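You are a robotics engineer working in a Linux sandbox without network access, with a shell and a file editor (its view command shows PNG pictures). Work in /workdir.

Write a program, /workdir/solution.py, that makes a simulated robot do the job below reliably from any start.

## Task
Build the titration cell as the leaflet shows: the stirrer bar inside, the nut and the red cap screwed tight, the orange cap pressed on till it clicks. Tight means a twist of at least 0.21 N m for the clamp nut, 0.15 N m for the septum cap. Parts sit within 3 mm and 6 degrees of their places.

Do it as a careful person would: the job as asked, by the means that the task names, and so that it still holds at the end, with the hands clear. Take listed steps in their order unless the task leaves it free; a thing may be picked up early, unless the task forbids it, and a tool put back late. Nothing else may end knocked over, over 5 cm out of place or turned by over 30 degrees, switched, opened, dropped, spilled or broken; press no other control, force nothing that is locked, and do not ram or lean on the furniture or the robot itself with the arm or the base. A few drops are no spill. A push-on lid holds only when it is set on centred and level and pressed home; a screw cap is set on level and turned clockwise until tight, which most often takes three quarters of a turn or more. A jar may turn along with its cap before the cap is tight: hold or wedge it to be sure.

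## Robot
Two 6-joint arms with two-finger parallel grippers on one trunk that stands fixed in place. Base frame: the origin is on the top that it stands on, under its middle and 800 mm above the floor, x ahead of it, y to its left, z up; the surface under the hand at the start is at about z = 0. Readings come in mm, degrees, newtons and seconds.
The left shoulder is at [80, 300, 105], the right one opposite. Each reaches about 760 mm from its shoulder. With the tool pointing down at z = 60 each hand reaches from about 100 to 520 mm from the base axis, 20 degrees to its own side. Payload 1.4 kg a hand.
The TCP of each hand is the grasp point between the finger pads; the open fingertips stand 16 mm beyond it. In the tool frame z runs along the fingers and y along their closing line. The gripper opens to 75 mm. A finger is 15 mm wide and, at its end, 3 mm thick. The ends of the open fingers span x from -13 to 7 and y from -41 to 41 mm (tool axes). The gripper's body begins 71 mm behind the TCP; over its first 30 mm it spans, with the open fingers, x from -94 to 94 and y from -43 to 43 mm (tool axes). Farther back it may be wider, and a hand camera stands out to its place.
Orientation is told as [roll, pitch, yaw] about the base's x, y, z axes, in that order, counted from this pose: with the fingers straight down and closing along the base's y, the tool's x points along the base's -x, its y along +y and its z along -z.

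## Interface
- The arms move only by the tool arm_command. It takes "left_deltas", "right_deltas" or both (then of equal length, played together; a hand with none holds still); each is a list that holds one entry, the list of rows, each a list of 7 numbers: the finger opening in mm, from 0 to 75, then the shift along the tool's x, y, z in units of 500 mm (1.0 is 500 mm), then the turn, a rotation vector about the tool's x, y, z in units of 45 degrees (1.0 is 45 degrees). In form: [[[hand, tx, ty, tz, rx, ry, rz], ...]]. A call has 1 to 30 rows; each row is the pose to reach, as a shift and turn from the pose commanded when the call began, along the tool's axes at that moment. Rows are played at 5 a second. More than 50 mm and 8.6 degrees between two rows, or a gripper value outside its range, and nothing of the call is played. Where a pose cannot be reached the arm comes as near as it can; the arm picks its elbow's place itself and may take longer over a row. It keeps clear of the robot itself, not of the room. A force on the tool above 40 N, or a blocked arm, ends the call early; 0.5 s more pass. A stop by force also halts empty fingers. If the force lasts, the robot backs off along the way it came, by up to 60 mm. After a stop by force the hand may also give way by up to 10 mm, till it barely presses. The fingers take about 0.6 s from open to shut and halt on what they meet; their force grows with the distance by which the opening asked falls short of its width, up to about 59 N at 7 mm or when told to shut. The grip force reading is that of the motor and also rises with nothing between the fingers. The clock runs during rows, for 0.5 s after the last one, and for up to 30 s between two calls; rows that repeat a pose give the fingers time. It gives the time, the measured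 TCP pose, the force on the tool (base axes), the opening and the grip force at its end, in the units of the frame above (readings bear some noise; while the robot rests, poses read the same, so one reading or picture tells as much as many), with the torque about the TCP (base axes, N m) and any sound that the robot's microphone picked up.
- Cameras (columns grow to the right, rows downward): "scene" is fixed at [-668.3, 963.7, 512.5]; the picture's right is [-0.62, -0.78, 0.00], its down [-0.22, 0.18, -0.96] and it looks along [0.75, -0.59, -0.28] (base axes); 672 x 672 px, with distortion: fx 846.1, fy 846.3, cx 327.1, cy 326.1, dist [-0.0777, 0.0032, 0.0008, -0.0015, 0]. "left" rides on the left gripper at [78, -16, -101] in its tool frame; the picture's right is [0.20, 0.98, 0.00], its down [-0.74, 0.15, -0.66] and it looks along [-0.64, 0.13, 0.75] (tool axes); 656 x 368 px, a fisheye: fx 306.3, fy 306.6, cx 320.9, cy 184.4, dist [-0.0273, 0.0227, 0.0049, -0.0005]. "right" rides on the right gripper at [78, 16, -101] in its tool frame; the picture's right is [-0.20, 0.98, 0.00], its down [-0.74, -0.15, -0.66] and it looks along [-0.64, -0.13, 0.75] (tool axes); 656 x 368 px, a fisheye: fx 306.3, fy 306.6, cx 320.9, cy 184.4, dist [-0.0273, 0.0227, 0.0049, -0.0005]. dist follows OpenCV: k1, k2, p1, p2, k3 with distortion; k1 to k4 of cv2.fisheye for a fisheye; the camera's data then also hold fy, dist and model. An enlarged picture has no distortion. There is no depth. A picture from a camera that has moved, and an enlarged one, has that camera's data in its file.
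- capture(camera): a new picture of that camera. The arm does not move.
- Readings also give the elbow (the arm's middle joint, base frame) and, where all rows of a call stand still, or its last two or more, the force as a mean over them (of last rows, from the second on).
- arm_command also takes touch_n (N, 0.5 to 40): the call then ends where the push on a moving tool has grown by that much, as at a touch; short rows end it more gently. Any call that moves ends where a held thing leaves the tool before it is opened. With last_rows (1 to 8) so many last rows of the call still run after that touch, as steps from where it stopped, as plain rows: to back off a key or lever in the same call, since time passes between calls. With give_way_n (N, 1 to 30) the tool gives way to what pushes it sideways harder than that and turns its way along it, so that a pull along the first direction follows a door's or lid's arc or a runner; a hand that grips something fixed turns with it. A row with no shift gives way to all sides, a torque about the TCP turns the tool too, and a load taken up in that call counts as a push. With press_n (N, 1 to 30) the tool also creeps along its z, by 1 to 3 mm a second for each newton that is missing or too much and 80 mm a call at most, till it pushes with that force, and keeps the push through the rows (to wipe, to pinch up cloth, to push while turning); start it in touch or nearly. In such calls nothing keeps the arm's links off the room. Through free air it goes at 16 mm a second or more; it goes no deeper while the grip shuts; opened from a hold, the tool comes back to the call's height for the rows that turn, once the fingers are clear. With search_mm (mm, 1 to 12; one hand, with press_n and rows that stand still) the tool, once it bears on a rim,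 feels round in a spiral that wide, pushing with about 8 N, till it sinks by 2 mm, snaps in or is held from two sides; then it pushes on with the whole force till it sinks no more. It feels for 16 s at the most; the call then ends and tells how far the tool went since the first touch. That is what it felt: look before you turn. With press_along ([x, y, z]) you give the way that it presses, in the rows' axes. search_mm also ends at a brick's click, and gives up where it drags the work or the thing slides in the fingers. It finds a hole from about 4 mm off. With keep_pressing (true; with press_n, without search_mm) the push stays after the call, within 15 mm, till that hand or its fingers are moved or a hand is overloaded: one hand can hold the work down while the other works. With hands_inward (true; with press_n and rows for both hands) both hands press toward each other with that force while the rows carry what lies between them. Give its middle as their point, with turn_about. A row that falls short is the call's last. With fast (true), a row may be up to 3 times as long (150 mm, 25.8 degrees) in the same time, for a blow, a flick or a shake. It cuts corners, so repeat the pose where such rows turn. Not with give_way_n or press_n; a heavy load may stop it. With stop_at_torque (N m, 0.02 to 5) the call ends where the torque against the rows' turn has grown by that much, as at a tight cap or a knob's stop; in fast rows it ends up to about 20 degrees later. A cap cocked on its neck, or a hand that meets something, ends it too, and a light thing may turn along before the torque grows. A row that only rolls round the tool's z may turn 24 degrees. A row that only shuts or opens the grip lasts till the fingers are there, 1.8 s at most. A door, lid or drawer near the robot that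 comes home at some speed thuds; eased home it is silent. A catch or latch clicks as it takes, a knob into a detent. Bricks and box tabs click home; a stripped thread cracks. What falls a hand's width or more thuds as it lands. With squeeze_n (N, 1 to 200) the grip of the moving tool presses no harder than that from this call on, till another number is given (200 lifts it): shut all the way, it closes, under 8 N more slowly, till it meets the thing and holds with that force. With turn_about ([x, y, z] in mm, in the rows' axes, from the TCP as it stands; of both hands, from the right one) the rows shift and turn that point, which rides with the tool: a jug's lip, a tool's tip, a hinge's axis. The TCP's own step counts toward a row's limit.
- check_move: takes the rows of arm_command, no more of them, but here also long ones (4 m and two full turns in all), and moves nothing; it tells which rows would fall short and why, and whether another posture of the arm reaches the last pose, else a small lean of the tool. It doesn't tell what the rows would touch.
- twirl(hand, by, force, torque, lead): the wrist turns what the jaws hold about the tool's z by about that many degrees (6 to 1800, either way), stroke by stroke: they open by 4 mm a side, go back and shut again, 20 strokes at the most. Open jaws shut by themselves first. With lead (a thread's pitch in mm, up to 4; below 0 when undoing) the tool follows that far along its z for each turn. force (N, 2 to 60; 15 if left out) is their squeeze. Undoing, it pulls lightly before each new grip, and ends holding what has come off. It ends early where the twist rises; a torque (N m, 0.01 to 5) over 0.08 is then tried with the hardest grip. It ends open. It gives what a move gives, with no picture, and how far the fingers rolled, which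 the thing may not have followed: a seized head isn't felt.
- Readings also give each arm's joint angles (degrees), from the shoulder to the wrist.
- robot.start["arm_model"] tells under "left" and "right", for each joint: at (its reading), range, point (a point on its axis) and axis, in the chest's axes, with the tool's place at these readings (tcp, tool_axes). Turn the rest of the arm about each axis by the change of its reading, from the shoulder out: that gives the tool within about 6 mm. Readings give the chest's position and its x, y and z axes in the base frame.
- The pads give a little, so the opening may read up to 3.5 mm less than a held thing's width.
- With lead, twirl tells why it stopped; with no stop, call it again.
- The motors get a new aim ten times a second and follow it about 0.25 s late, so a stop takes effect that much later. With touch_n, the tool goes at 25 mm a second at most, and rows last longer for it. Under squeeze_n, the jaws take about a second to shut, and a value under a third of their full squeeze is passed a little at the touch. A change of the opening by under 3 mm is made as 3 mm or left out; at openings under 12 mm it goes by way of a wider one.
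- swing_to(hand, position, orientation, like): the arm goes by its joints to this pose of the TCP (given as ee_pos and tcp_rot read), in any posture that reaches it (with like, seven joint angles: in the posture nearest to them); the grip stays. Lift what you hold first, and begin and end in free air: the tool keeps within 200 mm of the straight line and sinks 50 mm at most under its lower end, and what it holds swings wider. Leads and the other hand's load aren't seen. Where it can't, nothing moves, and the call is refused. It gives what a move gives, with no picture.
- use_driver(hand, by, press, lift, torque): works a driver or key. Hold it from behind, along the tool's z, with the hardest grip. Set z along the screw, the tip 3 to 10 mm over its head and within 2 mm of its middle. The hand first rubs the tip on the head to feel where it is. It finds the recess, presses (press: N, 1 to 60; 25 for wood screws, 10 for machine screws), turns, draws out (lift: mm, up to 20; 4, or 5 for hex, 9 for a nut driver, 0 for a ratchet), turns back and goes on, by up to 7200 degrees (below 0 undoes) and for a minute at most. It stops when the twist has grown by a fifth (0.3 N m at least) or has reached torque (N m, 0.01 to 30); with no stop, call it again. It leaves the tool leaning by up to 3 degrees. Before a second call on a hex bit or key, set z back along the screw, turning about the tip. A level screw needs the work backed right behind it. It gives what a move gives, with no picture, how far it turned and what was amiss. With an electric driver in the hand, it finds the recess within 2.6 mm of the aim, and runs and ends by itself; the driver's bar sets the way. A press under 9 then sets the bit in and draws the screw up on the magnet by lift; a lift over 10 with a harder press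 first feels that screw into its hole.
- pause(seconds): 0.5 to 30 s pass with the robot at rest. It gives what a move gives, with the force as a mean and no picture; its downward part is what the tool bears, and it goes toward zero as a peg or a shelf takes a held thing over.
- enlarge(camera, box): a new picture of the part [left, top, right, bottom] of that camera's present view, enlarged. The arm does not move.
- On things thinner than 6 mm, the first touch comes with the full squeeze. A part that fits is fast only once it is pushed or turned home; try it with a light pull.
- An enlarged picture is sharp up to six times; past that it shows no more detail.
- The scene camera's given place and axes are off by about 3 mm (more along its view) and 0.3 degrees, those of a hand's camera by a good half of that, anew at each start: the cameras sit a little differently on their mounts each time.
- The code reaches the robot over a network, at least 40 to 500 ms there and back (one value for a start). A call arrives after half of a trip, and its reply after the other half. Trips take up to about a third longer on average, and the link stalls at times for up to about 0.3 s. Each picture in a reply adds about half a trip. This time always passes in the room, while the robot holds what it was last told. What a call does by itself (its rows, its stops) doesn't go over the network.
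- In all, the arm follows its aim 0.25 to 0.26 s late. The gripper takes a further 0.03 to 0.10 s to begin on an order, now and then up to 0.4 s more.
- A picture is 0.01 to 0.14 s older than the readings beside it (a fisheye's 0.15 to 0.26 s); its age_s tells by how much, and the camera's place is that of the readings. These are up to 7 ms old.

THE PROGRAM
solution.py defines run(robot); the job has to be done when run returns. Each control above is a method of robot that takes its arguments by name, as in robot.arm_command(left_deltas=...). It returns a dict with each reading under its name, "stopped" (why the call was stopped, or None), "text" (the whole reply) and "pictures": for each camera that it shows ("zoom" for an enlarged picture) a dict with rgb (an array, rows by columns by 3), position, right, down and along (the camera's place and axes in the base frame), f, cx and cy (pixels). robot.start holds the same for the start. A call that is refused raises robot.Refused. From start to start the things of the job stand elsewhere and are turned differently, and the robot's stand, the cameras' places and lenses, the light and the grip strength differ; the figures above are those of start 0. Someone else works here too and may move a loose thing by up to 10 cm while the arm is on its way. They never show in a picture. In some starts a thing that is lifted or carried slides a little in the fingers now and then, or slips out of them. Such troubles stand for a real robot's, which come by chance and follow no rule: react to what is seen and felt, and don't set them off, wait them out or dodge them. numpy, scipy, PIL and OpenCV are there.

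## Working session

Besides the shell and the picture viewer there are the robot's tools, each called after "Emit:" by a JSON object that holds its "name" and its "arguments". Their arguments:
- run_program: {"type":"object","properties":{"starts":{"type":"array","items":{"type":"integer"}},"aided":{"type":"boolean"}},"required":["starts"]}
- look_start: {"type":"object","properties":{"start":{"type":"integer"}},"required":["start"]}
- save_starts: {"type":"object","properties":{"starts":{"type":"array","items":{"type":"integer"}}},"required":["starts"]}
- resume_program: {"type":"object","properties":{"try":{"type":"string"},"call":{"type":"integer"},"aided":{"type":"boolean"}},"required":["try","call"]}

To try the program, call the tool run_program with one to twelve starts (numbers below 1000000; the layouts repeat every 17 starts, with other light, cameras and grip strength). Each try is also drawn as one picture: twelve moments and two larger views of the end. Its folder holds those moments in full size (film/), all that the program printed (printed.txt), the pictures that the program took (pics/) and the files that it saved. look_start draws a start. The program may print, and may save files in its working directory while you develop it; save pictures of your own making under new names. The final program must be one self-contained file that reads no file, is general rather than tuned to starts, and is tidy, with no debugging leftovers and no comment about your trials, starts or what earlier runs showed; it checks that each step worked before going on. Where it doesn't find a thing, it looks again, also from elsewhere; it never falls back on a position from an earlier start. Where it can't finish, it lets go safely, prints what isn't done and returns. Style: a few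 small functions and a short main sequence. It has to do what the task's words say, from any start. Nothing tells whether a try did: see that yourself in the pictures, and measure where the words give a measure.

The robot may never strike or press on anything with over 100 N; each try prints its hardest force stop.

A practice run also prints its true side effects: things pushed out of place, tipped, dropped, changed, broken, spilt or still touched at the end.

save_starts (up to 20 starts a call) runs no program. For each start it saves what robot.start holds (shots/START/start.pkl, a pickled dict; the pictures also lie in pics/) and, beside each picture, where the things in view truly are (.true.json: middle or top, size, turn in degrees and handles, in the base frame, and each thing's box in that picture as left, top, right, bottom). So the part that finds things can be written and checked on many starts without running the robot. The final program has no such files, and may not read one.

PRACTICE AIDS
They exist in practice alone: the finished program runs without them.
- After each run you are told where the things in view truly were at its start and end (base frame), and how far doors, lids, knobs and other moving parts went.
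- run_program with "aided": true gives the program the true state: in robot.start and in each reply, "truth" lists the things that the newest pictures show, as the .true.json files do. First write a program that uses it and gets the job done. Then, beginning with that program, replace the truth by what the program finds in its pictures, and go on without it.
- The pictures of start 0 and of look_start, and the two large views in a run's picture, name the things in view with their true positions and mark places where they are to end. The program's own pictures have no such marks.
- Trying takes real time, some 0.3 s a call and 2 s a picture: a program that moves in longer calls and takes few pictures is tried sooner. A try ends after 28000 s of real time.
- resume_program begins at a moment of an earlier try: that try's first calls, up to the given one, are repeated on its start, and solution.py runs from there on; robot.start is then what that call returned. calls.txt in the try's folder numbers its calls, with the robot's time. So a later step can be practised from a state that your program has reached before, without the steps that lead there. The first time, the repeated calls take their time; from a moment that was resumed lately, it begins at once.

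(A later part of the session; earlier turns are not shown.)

```bash
cd /workdir && ls && wc -l src/*.py && cat dev/mk.sh
```

```text
dev
pics
runs
shots
solution.py
src
start0
   93 src/10_geometry.py
  123 src/20_solids.py
  125 src/30_parts.py
  137 src/40_vision.py
   98 src/50_kinematics.py
  201 src/55_world.py
  285 src/60_planning.py
  134 src/70_rig.py
  261 src/75_finding.py
  352 src/80_skills.py
  104 src/90_main.py
 1913 total
#!/bin/bash
cd /workdir; cat src/*.py dev/devtools.py "$@" > solution.py; python3 -c "
import ast;ast.parse(open('solution.py').read())"
```

```bash
cd /workdir && cat src/10_geometry.py src/20_solids.py src/30_parts.py
```

```text
"""Builds the titration cell of the leaflet with two arms and their hand cameras.

Every part is a solid of known shape.  Its pose is measured by fitting the edges of that shape
to camera pictures, and the arms are steered by what the cameras see.  Units: mm, degrees, N.
"""
import itertools

import cv2
import numpy as np
from scipy.spatial import ConvexHull, cKDTree
from scipy.spatial.transform import Rotation

# ---------------------------------------------------------------- poses (4 x 4 matrices)

UP = np.array([0.0, 0.0, 1.0])
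STAR = np.vstack([np.eye(3), -np.eye(3)])
FINGERS_DOWN = np.diag([-1.0, 1.0, -1.0])
inv, norm = np.linalg.inv, np.linalg.norm


def unit(v):
    return np.asarray(v, float) / (norm(v, axis=-1, keepdims=True) + 1e-12)


def rot(vector):
    """The rotation matrix of a rotation vector in degrees."""
    return cv2.Rodrigues(np.radians(np.array(vector, float)))[0]


def rotvec(R):
    return np.degrees(Rotation.from_matrix(R[:3, :3]).as_rotvec())


def pose(place=(0, 0, 0), R=np.eye(3)):
    T = np.eye(4)
    T[:3, :3], T[:3, 3] = R, place
    return T


def spin(degrees):
    return pose(R=rot([0, 0, degrees]))


def carry(T, points):
    """The points as placed by one pose, or by each pose of a stack."""
    if T.ndim > 2:
        return points @ T[:, :3, :3].swapaxes(1, 2) + T[:, None, :3, 3]
    return np.asarray(points, float) @ T[:3, :3].T + T[:3, 3]


def shifted(T, by):
    return pose(by) @ T


def nudged(T, step):
    """T shifted by step[:3] and turned about its own origin by step[3:], in outer axes."""
    return pose(T[:3, 3] + step[:3], rot(step[3:]) @ T[:3, :3])


def gap(A, B):
    """The step that nudges A into B."""
    return np.r_[B[:3, 3] - A[:3, 3], rotvec(B[:3, :3] @ A[:3, :3].T)]


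def lever(offset):
    """Turns a step about one point into the same step about a point that much farther on."""
    M = np.eye(6)
    M[:3, 3:] = np.radians(np.cross(offset, np.eye(3)))
    return M


def swing(a, b):
    """The smallest rotation vector that turns direction a into direction b."""
    axis = np.cross(a, b)
    return unit(axis) * np.degrees(np.arctan2(norm(axis), np.dot(a, b)))


def angle(a, b):
    return np.degrees(np.arctan2(norm(np.cross(a, b)), np.dot(a, b)))


def heading(v):
    return np.degrees(np.arctan2(v[1], v[0]))


def wrap(degrees):
    return (degrees + 180) % 360 - 180


def circle(n):
    a = np.arange(n) * 2 * np.pi / n
    return np.c_[np.cos(a), np.sin(a), np.zeros(n)]


# ---------------------------------------------------------------- solids

class Lathe:
    """A solid turned about an upright axis; its (radius, height) profile runs up the outside."""

    def __init__(self, profile, at=(0, 0), clear=False, smooth=()):
        self.profile, self.at, self.clear = np.array(profile, float), np.r_[at, 0.0], clear
        run = unit(np.diff(self.profile, axis=0))
        self.outward = np.c_[run[:, 1], -run[:, 0]]
        self.corners = [i for i, (r, _) in enumerate(self.profile) if r > 0 and i not in smooth]
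        self.rough = self.skin(max(2, self.profile[:, 0].max() / 4))

    def edges(self, eye, step):
        """Points, tangents and outward directions of the rims and outlines seen from the eye."""
        found = []
        for i in self.corners:
            r, z = self.profile[i]
            ring = circle(max(10, int(2 * np.pi * r / step)))
            out = unit(self.outward[max(i - 1, 0):i + 1].sum(0))
            found.append((ring * r + UP * z + self.at, np.cross(UP, ring), ring * out[0] + UP * out[1]))
        e = eye - self.at
        for (r0, z0), (r1, z1) in zip(self.profile, self.profile[1:]):
            if z1 - z0 < max(1.5, 0.7 * step):
                continue
            cosine = (r0 + (r1 - r0) * (e[2] - z0) / (z1 - z0)) / (np.hypot(e[0], e[1]) + 1e-9)
            n = max(1, int((z1 - z0) / step))
            for side in (-1, 1) if abs(cosine) < 1 else ():
                a = np.arctan2(e[1], e[0]) + side * np.arccos(cosine)
                out = np.array([np.cos(a), np.sin(a), 0])
                along = out * (r1 - r0) + UP * (z1 - z0)
                points = self.at + out * r0 + UP * z0 + np.outer((np.arange(n) + 0.5) / n, along)
                found.append((points, np.tile(unit(along), (n, 1)), np.tile(out, (n, 1))))
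        return found

    def skin(self, step):
        rings = [ends for a, b in zip(self.profile, self.profile[1:])
                 for ends in np.linspace(a, b, int(norm(b - a) / step) + 2)]
        return np.vstack([circle(int(2 * np.pi * r / step) + 3) * r + UP * z for r, z in rings]) + self.at

    def hides(self, eye, points):
        if self.clear:
            return np.zeros(len(points), bool)
        e, d = eye - self.at, (points - eye)[:, None]
        (r0, z0), (r1, z1) = self.profile[:-1].T, self.profile[1:].T
        rise = np.where(abs(z1 - z0) < 1e-3, 1e-3, z1 - z0)
        ra, rb = r0 + (r1 - r0) * (e[2] - z0) / rise, (r1 - r0) * d[..., 2] / rise
        a = d[..., 0] ** 2 + d[..., 1] ** 2 - rb ** 2 + 1e-12
        b = e[0] * d[..., 0] + e[1] * d[..., 1] - ra * rb
        square = b ** 2 - a * (e[0] ** 2 + e[1] ** 2 - ra ** 2)
        hit = np.zeros(len(points), bool)
        for side in (-1, 1):
            t = (-b + side * np.sqrt(abs(square))) / a
            share = (e[2] + t * d[..., 2] - z0) / rise
            hit |= ((square > 0) & (t > 0) & (t < 1) & (share >= 0) & (share <= 1)).any(1)
        return hit


class Block:
    """The convex hull of some points."""

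    clear = False

    def __init__(self, points):
        hull = ConvexHull(points)
        self.planes = np.unique(hull.equations.round(4), axis=0)
        self.facets = hull.points[hull.simplices]
        normals, seams = hull.equations[:, :3], []
        for i, k in np.argwhere(hull.neighbors > np.arange(len(normals))[:, None]):
            a, b = np.delete(self.facets[i], k, axis=0)
            n, m, count = normals[i], normals[hull.neighbors[i, k]], int(norm(b - a) + 0.5)
            if n @ m < 0.9999:
                seams += [(a + (b - a) * (j + 0.5) / count, unit(b - a), n, m) for j in range(count)]
        self.seams, self.rough = np.array(seams).swapaxes(0, 1), skin([self], 15)

    def edges(self, eye, step):
        points, along, n, m = self.seams[:, ::max(1, int(step))]
        facing = np.sign([((eye - points) * n).sum(1), ((eye - points) * m).sum(1)]).sum(0)
        seen = (facing == 0) | ((facing > 0) & ((n * m).sum(1) < 0.6))
        return [(points[seen], along[seen], unit(n + m)[seen])]

    def skin(self, step):
        found = []
        for a, b, c in self.facets:
            n = int(max(norm(b - a), norm(c - b), norm(a - c)) / step) + 1
            i, j = np.triu_indices(n + 1)
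            found.append(a + np.outer(j - i, b - a) / n + np.outer(i, c - a) / n)
        return np.vstack(found)

    def hides(self, eye, points):
        start = self.planes[:, :3] @ eye + self.planes[:, 3] + 0.15
        slope = (points - eye) @ self.planes[:, :3].T + 1e-9
        t = -start / slope
        enter, leave = np.where(slope < 0, t, 0).max(1), np.where(slope > 0, t, 1).min(1)
        return np.maximum(enter, 0) < np.minimum(leave, 1)


def box(low, high, rounding=0):
    inner = np.array(list(itertools.product(*zip(np.add(low, rounding), np.subtract(high, rounding)))))
    bulge = unit([d for d in itertools.product(range(3), repeat=3) if any(d)]) * rounding
    return Block(np.vstack([c + bulge * np.sign(c - inner.mean(0)) for c in inner]))


def skin(solids, step):
    """Points on the surface of some solids, about a step apart."""
    points = np.vstack([solid.skin(step) for solid in solids])
    return points[np.unique(np.floor(points / (0.8 * step)), axis=0, return_index=True)[1]]


def corners(points):
    return points[ConvexHull(points).vertices]


def hidden(eye, points, bodies):
    """Which points the bodies, given as (solids, pose), hide from the eye."""
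    mask = np.zeros(len(points), bool)
    for solids, T in bodies:
        back = inv(T)
        e, p = carry(back, eye), carry(back, points)
        for solid in solids:
            mask[~mask] = solid.hides(e, p[~mask])
    return mask



# ---------------------------------------------------------------- the parts and the hands

class Part:
    """A thing on the bench.  Its origin is under its foot, with z along its axis.

    mark: the colour by which it is spotted, and between which heights its last solid has it.
    grip: its width where it is held, and the point of that axis to which the fingertips reach down.
    seat: the part that takes it, its place there, and how far it slides in.
    push: the most force that it may need to go in.
    rest: how high it rests in its seat before it is screwed down or clicked on.
    twist: the torque (N m) at which it is tight.
    foot: how high it stands in its holder.
    """

    def __init__(self, solids, mark, grip=None, seat=None, push=0, rest=0, twist=0, foot=0, round=True):
        self.solids, self.round, self.foot = solids, round, foot
        self.push, self.rest, self.twist = push, rest, twist
        self.width, self.tips = grip or (None, None)
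        self.host, self.seat, self.travel = seat or (None, None, None)
        coarse = skin(solids, 8)
        self.size, self.middle = norm(np.ptp(coarse, axis=0)) / 2, (coarse.min(0) + coarse.max(0)) / 2
        step = 2 if self.size < 200 else 8
        self.cloud, self.hull, paint = skin(solids, step), corners(coarse), skin(solids[-1:], step)
        self.colour, low, high = mark
        self.paint = corners(paint[(paint[:, 2] >= low) & (paint[:, 2] <= high)])
        self.mark = (self.paint.min(0) + self.paint.max(0)) / 2
        self.mark_radius = np.sqrt(np.sort(np.ptp(self.paint, axis=0))[1:].prod()) / 2


def port(at, top, outer, bore):
    """A socket on the lid: a tube with a broken outer edge and a funnel into its bore."""
    return Lathe([(outer, 20.4), (outer, top - 0.5), (outer - 0.5, top), (bore + 1.2, top),
                  (bore, top - 1.2), (bore, top - 12)], at, smooth=[5])


def rim(radius, height, at):
    return Lathe([(radius, height + 0.1), (radius, height)], at, smooth=[1])


def lid_solids():
    ear = circle(32) * 15 + [0, 66, 0]
    plate = [circle(64) * 48.7 + UP * 6.3, circle(64) * 49 + UP * 20.4, ear + UP * 6.3, ear + UP * 20.4]
    return [Block(np.vstack(plate)), Lathe([(0, 0), (49, 0), (49, 15)], smooth=[2]), rim(4.35, 20.4, (0, 66)),
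            port((0, 0), 38.4, 15, 10.3), port((0, -31), 46.4, 8, 4.1),
            port((22, 20), 32.4, 9.4, 6.2), port((-22, 20), 32.4, 9.4, 6.2)]


def stand_solids():
    return [Lathe([(42.25, 65), (42.25, 112), (38.75, 112)], clear=True, smooth=[0]),
            Lathe([(8, 41), (8, 112), (4, 112), (4, 133), (3, 134), (0, 134)], (0, 66)),
            Lathe([(46, 41), (46, 49), (0, 49)]), box((-70, -68.3, 0), (70, 87.7, 41), 4.3)]


def holder_solids(length, height, holes):
    half = length / 2
    block = [(a * x, b * y, z) for x, y in ((half, 19), (half - 3, 22)) for a in (-1, 1) for b in (-1, 1) for z in (0, height)]
    return [rim(radius, height, (x, 0)) for x, radius in holes] + [Block(block)]


def leaflet_solids():
    sheet = [(x, y + d, z) for x in (-210, 210) for y, z in ((-96, 0), (90, 265)) for d in (0, 2)]
    return [box((-210, -90, 0), (210, 96, 1)), Block(sheet)]


def turned(*profile):
    return Lathe([(0, profile[0][1]), *profile, (0, profile[-1][1])])


PARTS = {
    "stand": Part(stand_solids(), ("white", 0, 41), round=False),
    "electrode holder": Part(holder_solids(157, 50, [(-55.5, 11.2), (0, 7.2), (55.5, 7.2)]),
                             ("pale blue", 0, 50), round=False),
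    "stopper holder": Part(holder_solids(137, 21, [(-49.5, 5.2), (0, 5.2), (49.5, 7.2)]),
                           ("pale blue", 0, 21), round=False),
    "leaflet": Part(leaflet_solids(), ("paper", 0, 265), round=False),
    "stirrer bar": Part([turned((2, 0), (4, 2), (4, 28), (2, 30))], ("grey", 10, 30),
                        grip=(8, (0, 0, 17)), seat=("stand", (0, 0, 64), 48)),
    "lid": Part(lid_solids(), ("blue", 20, 33),
                grip=(16, (0, -31, 29)), seat=("stand", (0, 0, 105.7), 22), push=10, round=False),
    "clamp nut": Part([turned((4.9, 0), (9, 0), (9, 5.2), (14, 5.2), (14, 16.6), (13.6, 17), (4.45, 17))],
                      ("brass", 5, 17),
                      grip=(28, (0, 0, 5)), seat=("lid", (0, 66, 20.4), 8), push=5, rest=7.4, twist=0.21),
    "septum": Part([turned((3.2, 0), (4, 0.7), (4, 6.1), (7.5, 6.1), (7.5, 15.2), (6.7, 16))], ("grey", 6, 16),
                   grip=(15, (0, 0, 8)), seat=("lid", (0, -31, 40.3), 6), push=20),
    "red cap": Part([turned((8.3, 1.1), (9.6, 0), (12.45, 0), (12.5, 16.5), (12.5, 17.5), (12.45, 20.5), (12, 21),
                            (3.45, 21))], ("red", 0, 21),
                    grip=(25, (0, 0, 7)), seat=("lid", (0, -31, 39.3), 17), push=5, rest=4.1, twist=0.15),
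    "yellow stopper": Part([turned((5.2, 0), (6, 0.8), (6, 14.1), (9, 14.1), (9, 30.5), (7.5, 32))], ("yellow", 14, 32),
                           grip=(18, (0, 0, 20)), seat=("lid", (22, 20, 18.4), 14), push=20),
    "blue electrode": Part([turned((6, 0), (6, 76.5)),
                            turned((8.5, 76.5), (8.5, 107), (6.5, 109), (4.5, 109), (4.5, 118))], ("blue", 76, 109),
                           grip=(17, (0, 0, 92)), seat=("lid", (-22, 20, -44.1), 76.5), push=20, foot=6),
    "green electrode": Part([turned((9.1, 0), (10.1, 1.2), (10.1, 72)),
                             turned((13, 72), (12.9, 97.9), (7.7, 98), (6.1, 96.7))], ("green", 72, 98),
                            grip=(26, (0, 0, 86)), seat=("lid", (0, 0, -33.6), 72), push=20),
    "drying tube": Part([turned((5.1, 0), (5.9, 0.8), (5.9, 13)), Lathe([(9.5, 13), (9.55, 63)], clear=True),
                         turned((7.65, 15.7), (7.65, 50.4))], ("tan", 15, 51),
                        grip=(19, (0, 0, 42)), seat=("green electrode", (0, 0, 85), 13), push=15, foot=37),
    "orange cap": Part([turned((9.6, 1.1), (10.9, 0), (12, 0), (12.5, 0.45), (12.5, 9.45), (12.5, 14), (10.5, 16))],
                       ("orange", 0, 16),
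                       grip=(25, (0, 0, 4)), seat=("drying tube", (0, 0, 55), 8), push=35, rest=2),
}
STEPS = [name for name in PARTS if PARTS[name].host]
BAR, CAP = "stirrer bar", "orange cap"


def finger(sign):
    def hull(*sections):
        return Block([(x, sign * y, z) for z, back, thick in sections for x in (back, 7) for y in (0, thick)])
    return [hull((15.5, -4, 3), (-13, -35, 7), (-28, -55, 13)), hull((-28, -55, 13), (-40, -90, 18), (-70, -95, 25))]


SIDES = {"left": 1, "right": -1}
FINGERS = {sign: finger(sign) for sign in (-1, 1)}
PALMS = {side: [box((-94, -43, -80), (7, 43, -55)), Lathe([(30, -170), (30, -80)], (-44, 0)),
                box((76, -18 * sign - 12, -124), (100, -18 * sign + 12, -103)),
                box((-14, -18 * sign - 5, -120), (76, -18 * sign + 5, -110))] for side, sign in SIDES.items()}
PAD, PAD_END = np.array([-1.0, 0, 8]), np.array([1.0, 0, 12])
MOUNTS = [([Lathe([(48, 0), (48, 45), (28, 45), (28, 120)])], pose()),
          ([Lathe([(20, 0), (20, 600)])], pose(UP * 100, rot([0, -19, 0])))] + [
    ([Lathe([(48, 0), (53, 60), (53, 152), (0, 152)]), box((-38, -102, -1), (38, 102, 2))], pose((60, 300 * sign, 0)))
    for sign in SIDES.values()]
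FIXTURES = np.vstack([carry(T, skin(solids, 6)) for solids, T in MOUNTS])
```

```bash
cd /workdir && cat src/40_vision.py src/50_kinematics.py src/55_world.py
```

```text
# ---------------------------------------------------------------- pictures and edge fitting

class View:
    """One picture with its camera, and the bodies that may stand in the way."""

    def __init__(self, picture, camera=None):
        axes = np.c_[picture["right"], picture["down"], picture["along"]]
        self.T = pose(picture["position"], Rotation.from_matrix(axes).as_matrix())
        self.lens, self.rgb, self.camera, self.screens = picture, picture["rgb"], camera, []
        self.size = np.array(self.rgb.shape[1::-1])
        self.smooth = cv2.GaussianBlur(self.rgb.astype(np.float32), (0, 0), 0.9)
        sample = self.smooth[::3, ::3]
        self.cast = np.median((sample + 4) / (sample.mean(2, keepdims=True) + 4), axis=(0, 1))
        self.grain = max(2.5, 2.5 * np.percentile(norm(self.smooth[::3, 2::3] - self.smooth[::3, :-2:3], axis=2), 40))

    @property
    def eye(self):
        return self.T[:3, 3]

    def project(self, points):
        p = (np.asarray(points) - self.eye) @ self.T[:3, :3]
        xy, k = p[..., :2] / np.maximum(p[..., 2:], 1e-3), self.lens.get("dist")
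        if self.lens.get("model") == "fisheye":
            t = np.arctan2(norm(p[..., :2], axis=-1, keepdims=True), p[..., 2:])
            xy = unit(p[..., :2]) * t * np.polyval([*k[3::-1], 1], np.minimum(t, 1.5) ** 2)
        elif k is not None:
            x, y, r2 = xy[..., 0], xy[..., 1], np.minimum((xy ** 2).sum(-1), 2.5)
            scale = 1 + k[0] * r2 + k[1] * r2 ** 2 + k[4] * r2 ** 3
            xy = np.stack([x * scale + 2 * k[2] * x * y + k[3] * (r2 + 2 * x * x),
                           y * scale + 2 * k[3] * x * y + k[2] * (r2 + 2 * y * y)], -1)
        f = self.lens["f"]
        return xy * [f, self.lens.get("fy", f)] + [self.lens["cx"] - 0.5, self.lens["cy"] - 0.5]

    def slopes(self, points):
        """Pixels per mm for shifts of the points along x, y and z, as (n, 3, 2)."""
        return (self.project(points[:, None] + 0.1 * np.eye(3)) - self.project(points)[:, None]) * 10

    def scale(self, point):
        """Pixels per mm across the line of sight at a point."""
        return np.sqrt(np.linalg.svd(self.slopes(np.array([point]))[0])[1].prod()) + 1e-6

    def inside(self, uv, margin=3):
        return ((uv > margin) & (uv < self.size - margin)).all(-1)

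    def shown(self, points):
        """The share of some points that lie in the picture with nothing in front of them."""
        return np.mean(self.inside(self.project(points)) & ~hidden(self.eye, points, self.screens))

    def outline(self, solids, T, step):
        """The edges of a body that show in this picture: points, pixels, normals in the picture."""
        eye = carry(inv(T), self.eye)
        points, along, out = (np.vstack(x) for x in zip(*(e for s in solids for e in s.edges(eye, step))))
        probes, points = carry(T, points + 0.2 * out), carry(T, points)
        uv = self.project(points)
        keep = self.inside(uv)
        keep[keep] = ~hidden(self.eye, probes[keep], [(solids, T)] + self.screens)
        tangent = unit(self.project(points[keep] + 0.1 * along[keep] @ T[:3, :3].T) - uv[keep])
        return points[keep], uv[keep], tangent[:, ::-1] * [1, -1]

    def crossings(self, uv, normals, reach):
        """Where edges of the picture cross each normal, and how clear they are (0 to 1)."""
        s = np.arange(-reach - 2, reach + 3)
        sideways = normals[:, ::-1] * [1, -1]
        line = uv[:, None] + normals[:, None] * s[:, None]
        profile = sum(cv2.remap(self.smooth, (line + sideways[:, None] * k).astype(np.float32), None,
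                                cv2.INTER_LINEAR, borderMode=cv2.BORDER_REPLICATE)
                      for k in (-3, -1.5, 0, 1.5, 3)) / 5
        g = norm(profile[:, 2:] - profile[:, :-2], axis=2)
        before, here, after = g[:, :-2], g[:, 1:-1], g[:, 2:]
        peak = (here > before) & (here >= after)
        offsets = s[2:-2] + np.where(peak, 0.5 * (after - before) / (2 * here - before - after + 1e-9), 0)
        grain = self.grain * np.sqrt((profile[:, 2:-2].mean(2) + 30) / 110)
        return offsets, peak * here ** 3 / (here ** 3 + grain ** 3)


def edge_equations(view, solids, T, blur):
    """Normal equations for the nudge that lays a body's edges on the picture's, and which edges are found."""
    scale = view.scale(T[:3, 3])
    points, uv, normals = view.outline(solids, T, max(1.0, 4 / scale))
    if len(points) < 6:
        return np.zeros((6, 6)), np.zeros(6), normals, np.zeros(len(points))
    sigma = max(blur * scale, 0.9)
    offsets, clear = view.crossings(uv, normals, int(3 * sigma) + 1)
    pull = clear * np.exp(-0.5 * (offsets / sigma) ** 2)
    total = pull.sum(1)
    miss, weight = (pull * offsets).sum(1) / (total + 1e-9), total / (total + 0.25)
    along = np.einsum("nij,nj->ni", view.slopes(points), normals)
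    J = np.c_[along, np.radians(np.cross(points - T[:3, 3], along))]
    weight = weight / (2 * sigma) ** 2
    return J.T @ (J * weight[:, None]), J.T @ (weight * miss), normals, pull.max(1)


def fit(view, solids, T, expected, doubt, coarse, strict):
    """Refine a pose against a prior.  Returns it, its information and the share of edges found:
    of all edges or, if strict, of those that run in the direction in which the fewest are found."""
    prior = inv(doubt)
    for blur in np.geomspace(coarse, 0.15, 14):
        H, b, normals, found = edge_equations(view, solids, T, blur)
        T = nudged(T, np.linalg.solve(H + prior, b + prior @ gap(T, expected)))
    shares = np.linalg.eigvals(np.linalg.solve(normals.T @ normals + 3 * np.eye(2), normals.T * found @ normals))
    return T, H, shares.real.min() if strict else found.sum() / (len(found) + 10)


def edge_maps(view, shrink, bins=8):
    """How clearly an edge of each direction passes near each pixel of the shrunken picture."""
    small = cv2.resize(np.sqrt(view.smooth + 8) * 16, None, fx=shrink, fy=shrink, interpolation=cv2.INTER_AREA)
    gx, gy = cv2.Sobel(small, -1, 1, 0, scale=0.25), cv2.Sobel(small, -1, 0, 1, scale=0.25)
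    xx, xy, yy = (gx * gx).sum(2), (gx * gy).sum(2), (gy * gy).sum(2)
    power, direction = np.hypot(xx - yy, 2 * xy), np.arctan2(2 * xy, xx - yy)
    clear = power / (power + (2.5 * np.sqrt(np.median(power)) + 6) ** 2)
    maps = [clear * np.exp(4 * (np.cos(direction - 2 * np.pi * k / bins) - 1)) for k in range(bins)]
    maps = [cv2.GaussianBlur(m.astype(np.float32), (0, 0), 0.9) for m in maps]
    return [m - 0.6 * cv2.blur(m, (11, 11)) for m in maps]


def seek(view, solids, guesses, reach, cell, count=3):
    """Slide each guess across the line of sight by up to `reach`; the poses that match best."""
    scale = view.scale(guesses[0][:3, 3])
    shrink = min(1.0, 1 / (cell * scale))
    n = int(reach * scale * shrink) + 1
    maps = [np.pad(m, n) for m in edge_maps(view, shrink)]
    found = []
    for T in guesses:
        points, uv, normals = view.outline(solids, T, 2 / (scale * shrink))
        if len(points) < 10:
            continue
        bins = np.round(np.arctan2(normals[:, 1], normals[:, 0]) * len(maps) / np.pi).astype(int) % len(maps)
        cells = np.unique(np.c_[((uv + 0.5) * shrink).astype(int), bins], axis=0)
        score = sum(maps[k][v:v + 2 * n + 1, u:u + 2 * n + 1] for u, v, k in cells
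                    if v + 2 * n < maps[0].shape[0] and u + 2 * n < maps[0].shape[1]) / (len(cells) + 10)
        for v, u in np.argwhere(score == cv2.dilate(score, np.ones((5, 5)))):
            found.append((score[v, u], T, points.mean(0), np.array([u - n, v - n]) / shrink))
    found.sort(key=lambda f: -f[0])
    return [shifted(T, np.linalg.pinv(view.slopes(centre[None])[0].T) @ pixels)
            for _, T, centre, pixels in found[:count]]


# ---------------------------------------------------------------- arm kinematics

STIFFNESS = np.array([80, 80, 80, 10, 10, 10])  # N m per radian


def tool_pose(reply, side):
    R = Rotation.from_euler("xyz", reply[side + "_tcp_rot"], degrees=True).as_matrix()
    return pose(reply[side + "_ee_pos"], R @ FINGERS_DOWN)


def leaning(place, bearing, lean):
    """A tool pose with a level closing line whose fingers point down and by `lean` to `bearing`."""
    return pose(place, rot([0, 0, bearing]) @ rot([0, -lean, 0]) @ FINGERS_DOWN)


class Linkage:
    """One arm: a turret, three parallel pitch joints, a side swing and a roll."""

    def __init__(self, start, side):
        model, used = start["arm_model"][side], [0, 1, 3, 4, 5, 6]
        self.at, self.range = np.array(model["at"])[used], np.array(model["range"])[used]
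        self.points = np.array(model["point"])[used] + start["chest position"]
        self.axes = unit(np.array(model["axis"])[used])
        tool = Rotation.from_matrix(np.transpose(model["tool_axes"])).as_matrix()
        self.tool = pose(np.add(model["tcp"], start["chest position"]), tool)
        self.wrist = self.points[5] + self.axes[5] * ((self.points[4] - self.points[5]) @ self.axes[5])
        self.crank = carry(inv(self.tool), self.wrist)
        self.base, self.shoulder = self.points[0], self.points[1]
        self.lengths = norm(np.diff(np.vstack([self.points[1:4], self.wrist]), axis=0), axis=1)
        self.signs = np.sign([self.axes[0][2], 1, 1, 1, self.axes[4] @ unit(self.wrist - self.base),
                              -self.axes[5] @ tool[:, 2]])
        (q,), (bends,) = self._angles(self.tool[None])
        self.zero = self.at - self.signs * q
        self.tubes = [turned((34, -10), (34, length + 10)) for length in norm(np.diff(bends, axis=0), axis=1)]

    def _angles(self, T):
        x, z = T[:, :3, 0], T[:, :3, 2]
        wrist = T[:, :3, :3] @ self.crank + T[:, :3, 3]
        out = unit((wrist - self.base) * [1, 1, 0])
        side = np.cross(UP, out)
        down = unit(z - side * (z * side).sum(1, keepdims=True))
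        knuckle = wrist - down * self.lengths[2]
        shoulder = self.base * [1, 1, 0] + UP * self.shoulder[2] + out * norm((self.shoulder - self.base)[:2])
        ahead, high = ((knuckle - shoulder) * out).sum(1), (knuckle - shoulder)[:, 2]
        span, (a, b) = np.hypot(ahead, high), self.lengths[:2]
        upper = np.arctan2(ahead, high) - np.arccos(np.clip((a * a + span ** 2 - b * b) / (2 * a * span), -1, 1))
        bend = np.arccos(np.clip((span ** 2 - a * a - b * b) / (2 * a * b), -1, 1))
        pitch = np.pi - np.arctan2((down * out).sum(1), -down[:, 2])
        back = np.cross(side, down)
        roll = np.arctan2((np.cross(back, x) * -z).sum(1), (back * x).sum(1))
        q = np.c_[np.arctan2(out[:, 1], out[:, 0]), upper, bend, pitch - upper - bend,
                  np.arcsin((z * side).sum(1)), roll]
        elbow = shoulder + a * (out * np.sin(upper)[:, None] + UP * np.cos(upper)[:, None])
        crest = elbow + 60 * np.cross(unit(knuckle - elbow), side)
        return np.degrees(q), np.stack([shoulder, elbow, crest, knuckle, wrist, wrist - 45 * back], 1)

    def solve(self, T, offsets=0):
        """For a stack of tool poses: joint angles, the least room to a joint's end, the arm's bends."""
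        q, bends = self._angles(np.reshape(T, (-1, 4, 4)))
        room = q[:, 2] - 22
        q = self.zero + self.signs * q - offsets
        return q, np.minimum(room, np.minimum(q - self.range[:, 0], self.range[:, 1] - q).min(1)), bends

    def forward(self, q):
        """The tool pose at these joint angles, with a point on each joint's axis and that axis."""
        T, points, axes = np.eye(4), [], []
        for point, axis, turn in zip(self.points, self.axes, q - self.at):
            points.append(carry(T, point))
            axes.append(T[:3, :3] @ axis)
            T = T @ pose(point, rot(axis * turn)) @ pose(-point)
        return T @ self.tool, np.array(points), np.array(axes)

    def bodies(self, T):
        """The arm's links, as (solids, pose), with the tool at a pose."""
        bends = self.solve(T)[2][0]
        return [([tube], pose(a, rot(swing(UP, b - a)))) for tube, a, b in zip(self.tubes, bends, bends[1:])]

    def raised(self, turret, roll):
        """The joint angles that hold the hand high and near, turned outward and rolled as given."""
        sign = np.sign(self.base[1])
        return self.zero + self.signs * [sign * turret, -20, 82, 89, 0, sign * roll]

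    def give(self, T, point):
        """The joint angles at a pose, and how far the soft joints give per newton of push down at a point."""
        q = self.solve(T)[0][0]
        _, points, axes = self.forward(q)
        return q, np.degrees(np.cross(axes, (point - points) / 1000) @ -UP / STIFFNESS)

    def most_push(self, T, point):
        """How hard a hand at a pose can push down before a joint's command is at its end."""
        q, give = self.give(T, point)
        return (np.where(give > 0, self.range[:, 1] - 1 - q, q - self.range[:, 0] - 1) / (abs(give) + 1e-6)).min()

    def straining(self, T, point, force):
        """The pose to command so that a hand, held up at pose T, pushes straight down at a point."""
        q, give = self.give(T, point)
        return self.forward(q + give * force)[0] @ inv(self.forward(q)[0]) @ T


# ---------------------------------------------------------------- what is where

FLAWS = np.r_[1.5, 2, 2, 3, 2, 2, [0.7] * 4, 2, 2, 3]  # joint offsets, sag, shift of the base
DRIFT = np.r_[[1.0] * 3, [0.3] * 3]                    # what else changes from posture to posture
SEEN, FOUND, CLEAR = 0.35, 0.42, 0.55                  # shares of a thing's edges that fit a picture


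def spread(mm, degrees):
    return np.diag(np.square(np.r_[np.broadcast_to(mm, 3), np.broadcast_to(degrees, 3)]))


class World:
    """A Kalman filter over the arms' flaws, the cameras' mounts and the poses of the things.

    Each thing and camera is kept relative to its parent: the bench (None), a hand or a thing.
    """

    def __init__(self, start):
        self.links = {side: Linkage(start, side) for side in SIDES}
        self.flaws = {side: np.zeros(len(FLAWS) + 6) for side in SIDES}
        self.read = {side: tool_pose(start, side) for side in SIDES}
        self.opening = {side: start[side + "_opening"] for side in SIDES}
        self.parent, self.local, self.slot, size = {}, {}, {}, 0
        self.snags = {side: [] for side in SIDES}  # tool poses at which something went wrong
        for name in [*SIDES, *(side + " camera" for side in SIDES), *PARTS]:
            self.slot[name] = slice(size, size + (len(FLAWS) + 6 if name in SIDES else 6))
            size = self.slot[name].stop
        self.P = np.zeros((size, size))
        for side, sign in SIDES.items():
            self.P[self.slot[side], self.slot[side]] = np.diag(np.r_[FLAWS, DRIFT] ** 2)
            mount = inv(self.read[side]) @ View(start["pictures"][side]).T
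            self.put(side + " camera", pose((77.7, -16.1 * sign, -101), mount[:3, :3]), spread(1, 0.25), side)

    @property
    def things(self):
        return [name for name in PARTS if self.knows(name)]

    def knows(self, name):
        return name is None or name in SIDES or name in self.local and self.knows(self.parent[name])

    def put(self, name, local, doubt, parent=None):
        slot = self.slot[name]
        self.parent[name], self.local[name] = parent, local
        self.P[slot], self.P[:, slot] = 0, 0
        self.P[slot, slot] = doubt

    def forget(self, name):
        self.local.pop(name, None)

    def loosen(self, name, doubt):
        self.P[self.slot[name], self.slot[name]] += doubt

    def true_tool(self, side, read):
        """Where a hand truly is at a reading, and how that depends on the arm's flaws."""
        link, flaws = self.links[side], self.flaws[side]
        q = link.solve(read)[0][0]
        plain, points, axes = link.forward(q)
        load = np.cross(UP, carry(plain, [-30, 0, -100]) - points)
        bend = np.c_[np.eye(6), np.diag((load * axes).sum(1) / 300)[:, 1:5]]
        T, points, axes = link.forward(q + bend @ flaws[:10])
        T = nudged(shifted(T @ inv(plain) @ read, flaws[10:13]), flaws[13:])
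        joints = np.c_[np.radians(np.cross(axes, T[:3, 3] - points)), axes].T
        return T, np.c_[joints @ bend, np.eye(6)[:, :3], np.eye(6)]

    def reading_for(self, side, T):
        read = T
        for _ in range(4):
            read = read @ inv(self.true_tool(side, read)[0]) @ T
        return read

    def locate(self, name):
        """A pose, and how errors of the state nudge it."""
        J = np.zeros((6, len(self.P)))
        if name is None:
            return np.eye(4), J
        if name in SIDES:
            T, J[:, self.slot[name]] = self.true_tool(name, self.read[name])
            return T, J
        base, J = self.locate(self.parent[name])
        T = base @ self.local[name]
        J = lever(T[:3, 3] - base[:3, 3]) @ J
        J[:, self.slot[name]] += np.kron(np.eye(2), base[:3, :3])
        return T, J

    def __getitem__(self, name):
        return self.locate(name)[0]

    def against(self, name, other):
        """A pose, and how errors of the state nudge it as seen from another."""
        (T, J), (base, K) = self.locate(name), self.locate(other)
        return T, J - lever(T[:3, 3] - base[:3, 3]) @ K

    def hand_over(self, name, parent):
        """From now on the thing moves with another parent."""
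        (T, J), base, F = self.against(name, parent), self[parent], np.eye(len(self.P))
        F[self.slot[name]] = np.kron(np.eye(2), base[:3, :3].T) @ J
        self.parent[name], self.local[name], self.P = parent, inv(base) @ T, F @ self.P @ F.T

    def moved(self, side, read, opening):
        step = gap(self.read[side], read)
        kept = np.exp(-norm(step[:3]) / 300 - norm(step[3:]) / 60)
        drift = slice(self.slot[side].stop - 6, self.slot[side].stop)
        self.flaws[side][-6:] *= kept
        self.P[drift] *= kept
        self.P[:, drift] *= kept
        self.P[drift, drift] += np.diag(DRIFT ** 2) * (1 - kept ** 2)
        self.read[side], self.opening[side] = read, opening

    def learn(self, J, doubt, step, H):
        """Take in a fit that moved a pose by `step`, from a prior `doubt`, with information H."""
        gain = self.P @ J.T
        change = gain @ np.linalg.solve(doubt, step)
        self.P = self.P - gain @ np.linalg.solve(np.eye(6) + H @ doubt, H) @ gain.T
        self.P = (self.P + self.P.T) / 2
        for side in SIDES:
            self.flaws[side] += change[self.slot[side]]
        for name in self.local:
            self.local[name] = nudged(self.local[name], change[self.slot[name]])

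    def constrain(self, name, rows, misses, tolerances):
        """Take in that a thing's own pose has to change by `misses` along the given rows."""
        J, rows = np.eye(len(self.P))[self.slot[name]], rows / np.array(tolerances)[:, None]
        doubt, H = J @ self.P @ J.T, rows.T @ rows
        self.learn(J, doubt, np.linalg.solve(inv(doubt) + H, rows.T @ np.divide(misses, tolerances)), H)

    def arm_bodies(self, side, T):
        fingers = [(FINGERS[sign], T @ pose([0, sign * self.opening[side] / 2, 0])) for sign in FINGERS]
        return [(PALMS[side][:2], T)] + fingers + self.links[side].bodies(T)

    def both_arms(self):
        return [body for side in SIDES for body in self.arm_bodies(side, self[side])]

    def screens(self, eye, target, radius, without=None):
        """The bodies near the line from the eye to a ball around a target."""
        found, ray = [], target - eye
        for name in self.things:
            T = self[name]
            middle = carry(T, PARTS[name].middle)
            share = np.clip((middle - eye) @ ray / (ray @ ray), 0, 1)
            if name != without and norm(eye + share * ray - middle) < PARTS[name].size + share * radius + 5:
                found.append((PARTS[name].solids, T))
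        return found

    def reach(self, name, camera):
        """How far across a camera's line of sight a thing may be from where it is expected."""
        T, J = self.against(name, camera)
        middle = carry(T, PARTS[name].middle)
        ray = unit(middle - self[camera][:3, 3])
        across = (np.eye(3) - np.outer(ray, ray)) @ lever(middle - T[:3, 3])[:3] @ J
        return min(3 * np.sqrt(np.linalg.eigvalsh(across @ self.P @ across.T)[-1]), 80)

    def shows(self, view, name):
        """Set a view up for a thing; returns the share of it that should be in plain sight."""
        part, T = PARTS[name], self[name]
        view.T = self[view.camera]
        view.screens = self.screens(view.eye, carry(T, part.middle), part.size, name) + self.both_arms()
        return view.shown(carry(T, part.cloud[::len(part.cloud) // 100]))

    def match(self, view, name, strict=False, blur=None):
        """Fit a thing to a picture.  Returns how well it fits (0 to 1), and what `learn` takes."""
        self.shows(view, name)
        part, (T, J) = PARTS[name], self.against(name, view.camera)
        middle = carry(T, part.middle)
        ray, doubt, reach = middle - view.eye, J @ self.P @ J.T, self.reach(name, view.camera)
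        bias = spread(0.1 + part.size / 600, 0.1 + 6 / part.size)
        bias[:3, :3] += np.outer(ray, ray) * (0.005 + 0.15 / part.size) ** 2
        doubt = doubt + lever(T[:3, 3] - middle) @ bias @ lever(T[:3, 3] - middle).T
        cell = 0.3 + min(part.size / 40, reach / 8)
        starts = [T] if blur or reach < 2.5 else [T] + seek(view, part.solids, [T], reach + 2, cell)
        best = (0, None)
        for start in starts:
            fitted, H, share = fit(view, part.solids, start, T, doubt, blur or max(1.3, 1.5 * cell), strict)
            step = gap(T, fitted)
            share /= 1 + (step @ np.linalg.solve(doubt, step) / 50) ** 2
            if share > best[0]:
                best = (share, (J, doubt, step, H))
        return best

    def measure(self, view, name, least=SEEN, strict=False):
        """Learn from a picture of a thing, if it shows.  Where it fits badly, the filter may be too sure."""
        (share, lesson), sure = self.match(view, name, strict), self.P.copy()
        if share < CLEAR and (self.parent[name] in SIDES or self.shows(view, name) > 0.6):
            self.unsettle(name)
            second = self.match(view, name, strict)
            if second[0] > max(share + 0.08, FOUND):
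                share, lesson = second
            else:
                self.P = sure
        if share > least:
            self.learn(*lesson)
        return share > least

    def unsettle(self, name):
        """Allow for both hands, and a thing that is not seated, being some millimetres off."""
        if self.parent[name] not in PARTS:
            self.loosen(name, spread(3, 2.5) if self.parent[name] or PARTS[name].round else spread(1.5, 0.7))
        for side in SIDES:
            drift = slice(self.slot[side].stop - 6, self.slot[side].stop)
            self.P[drift, drift] += np.diag(2 * DRIFT) ** 2
```

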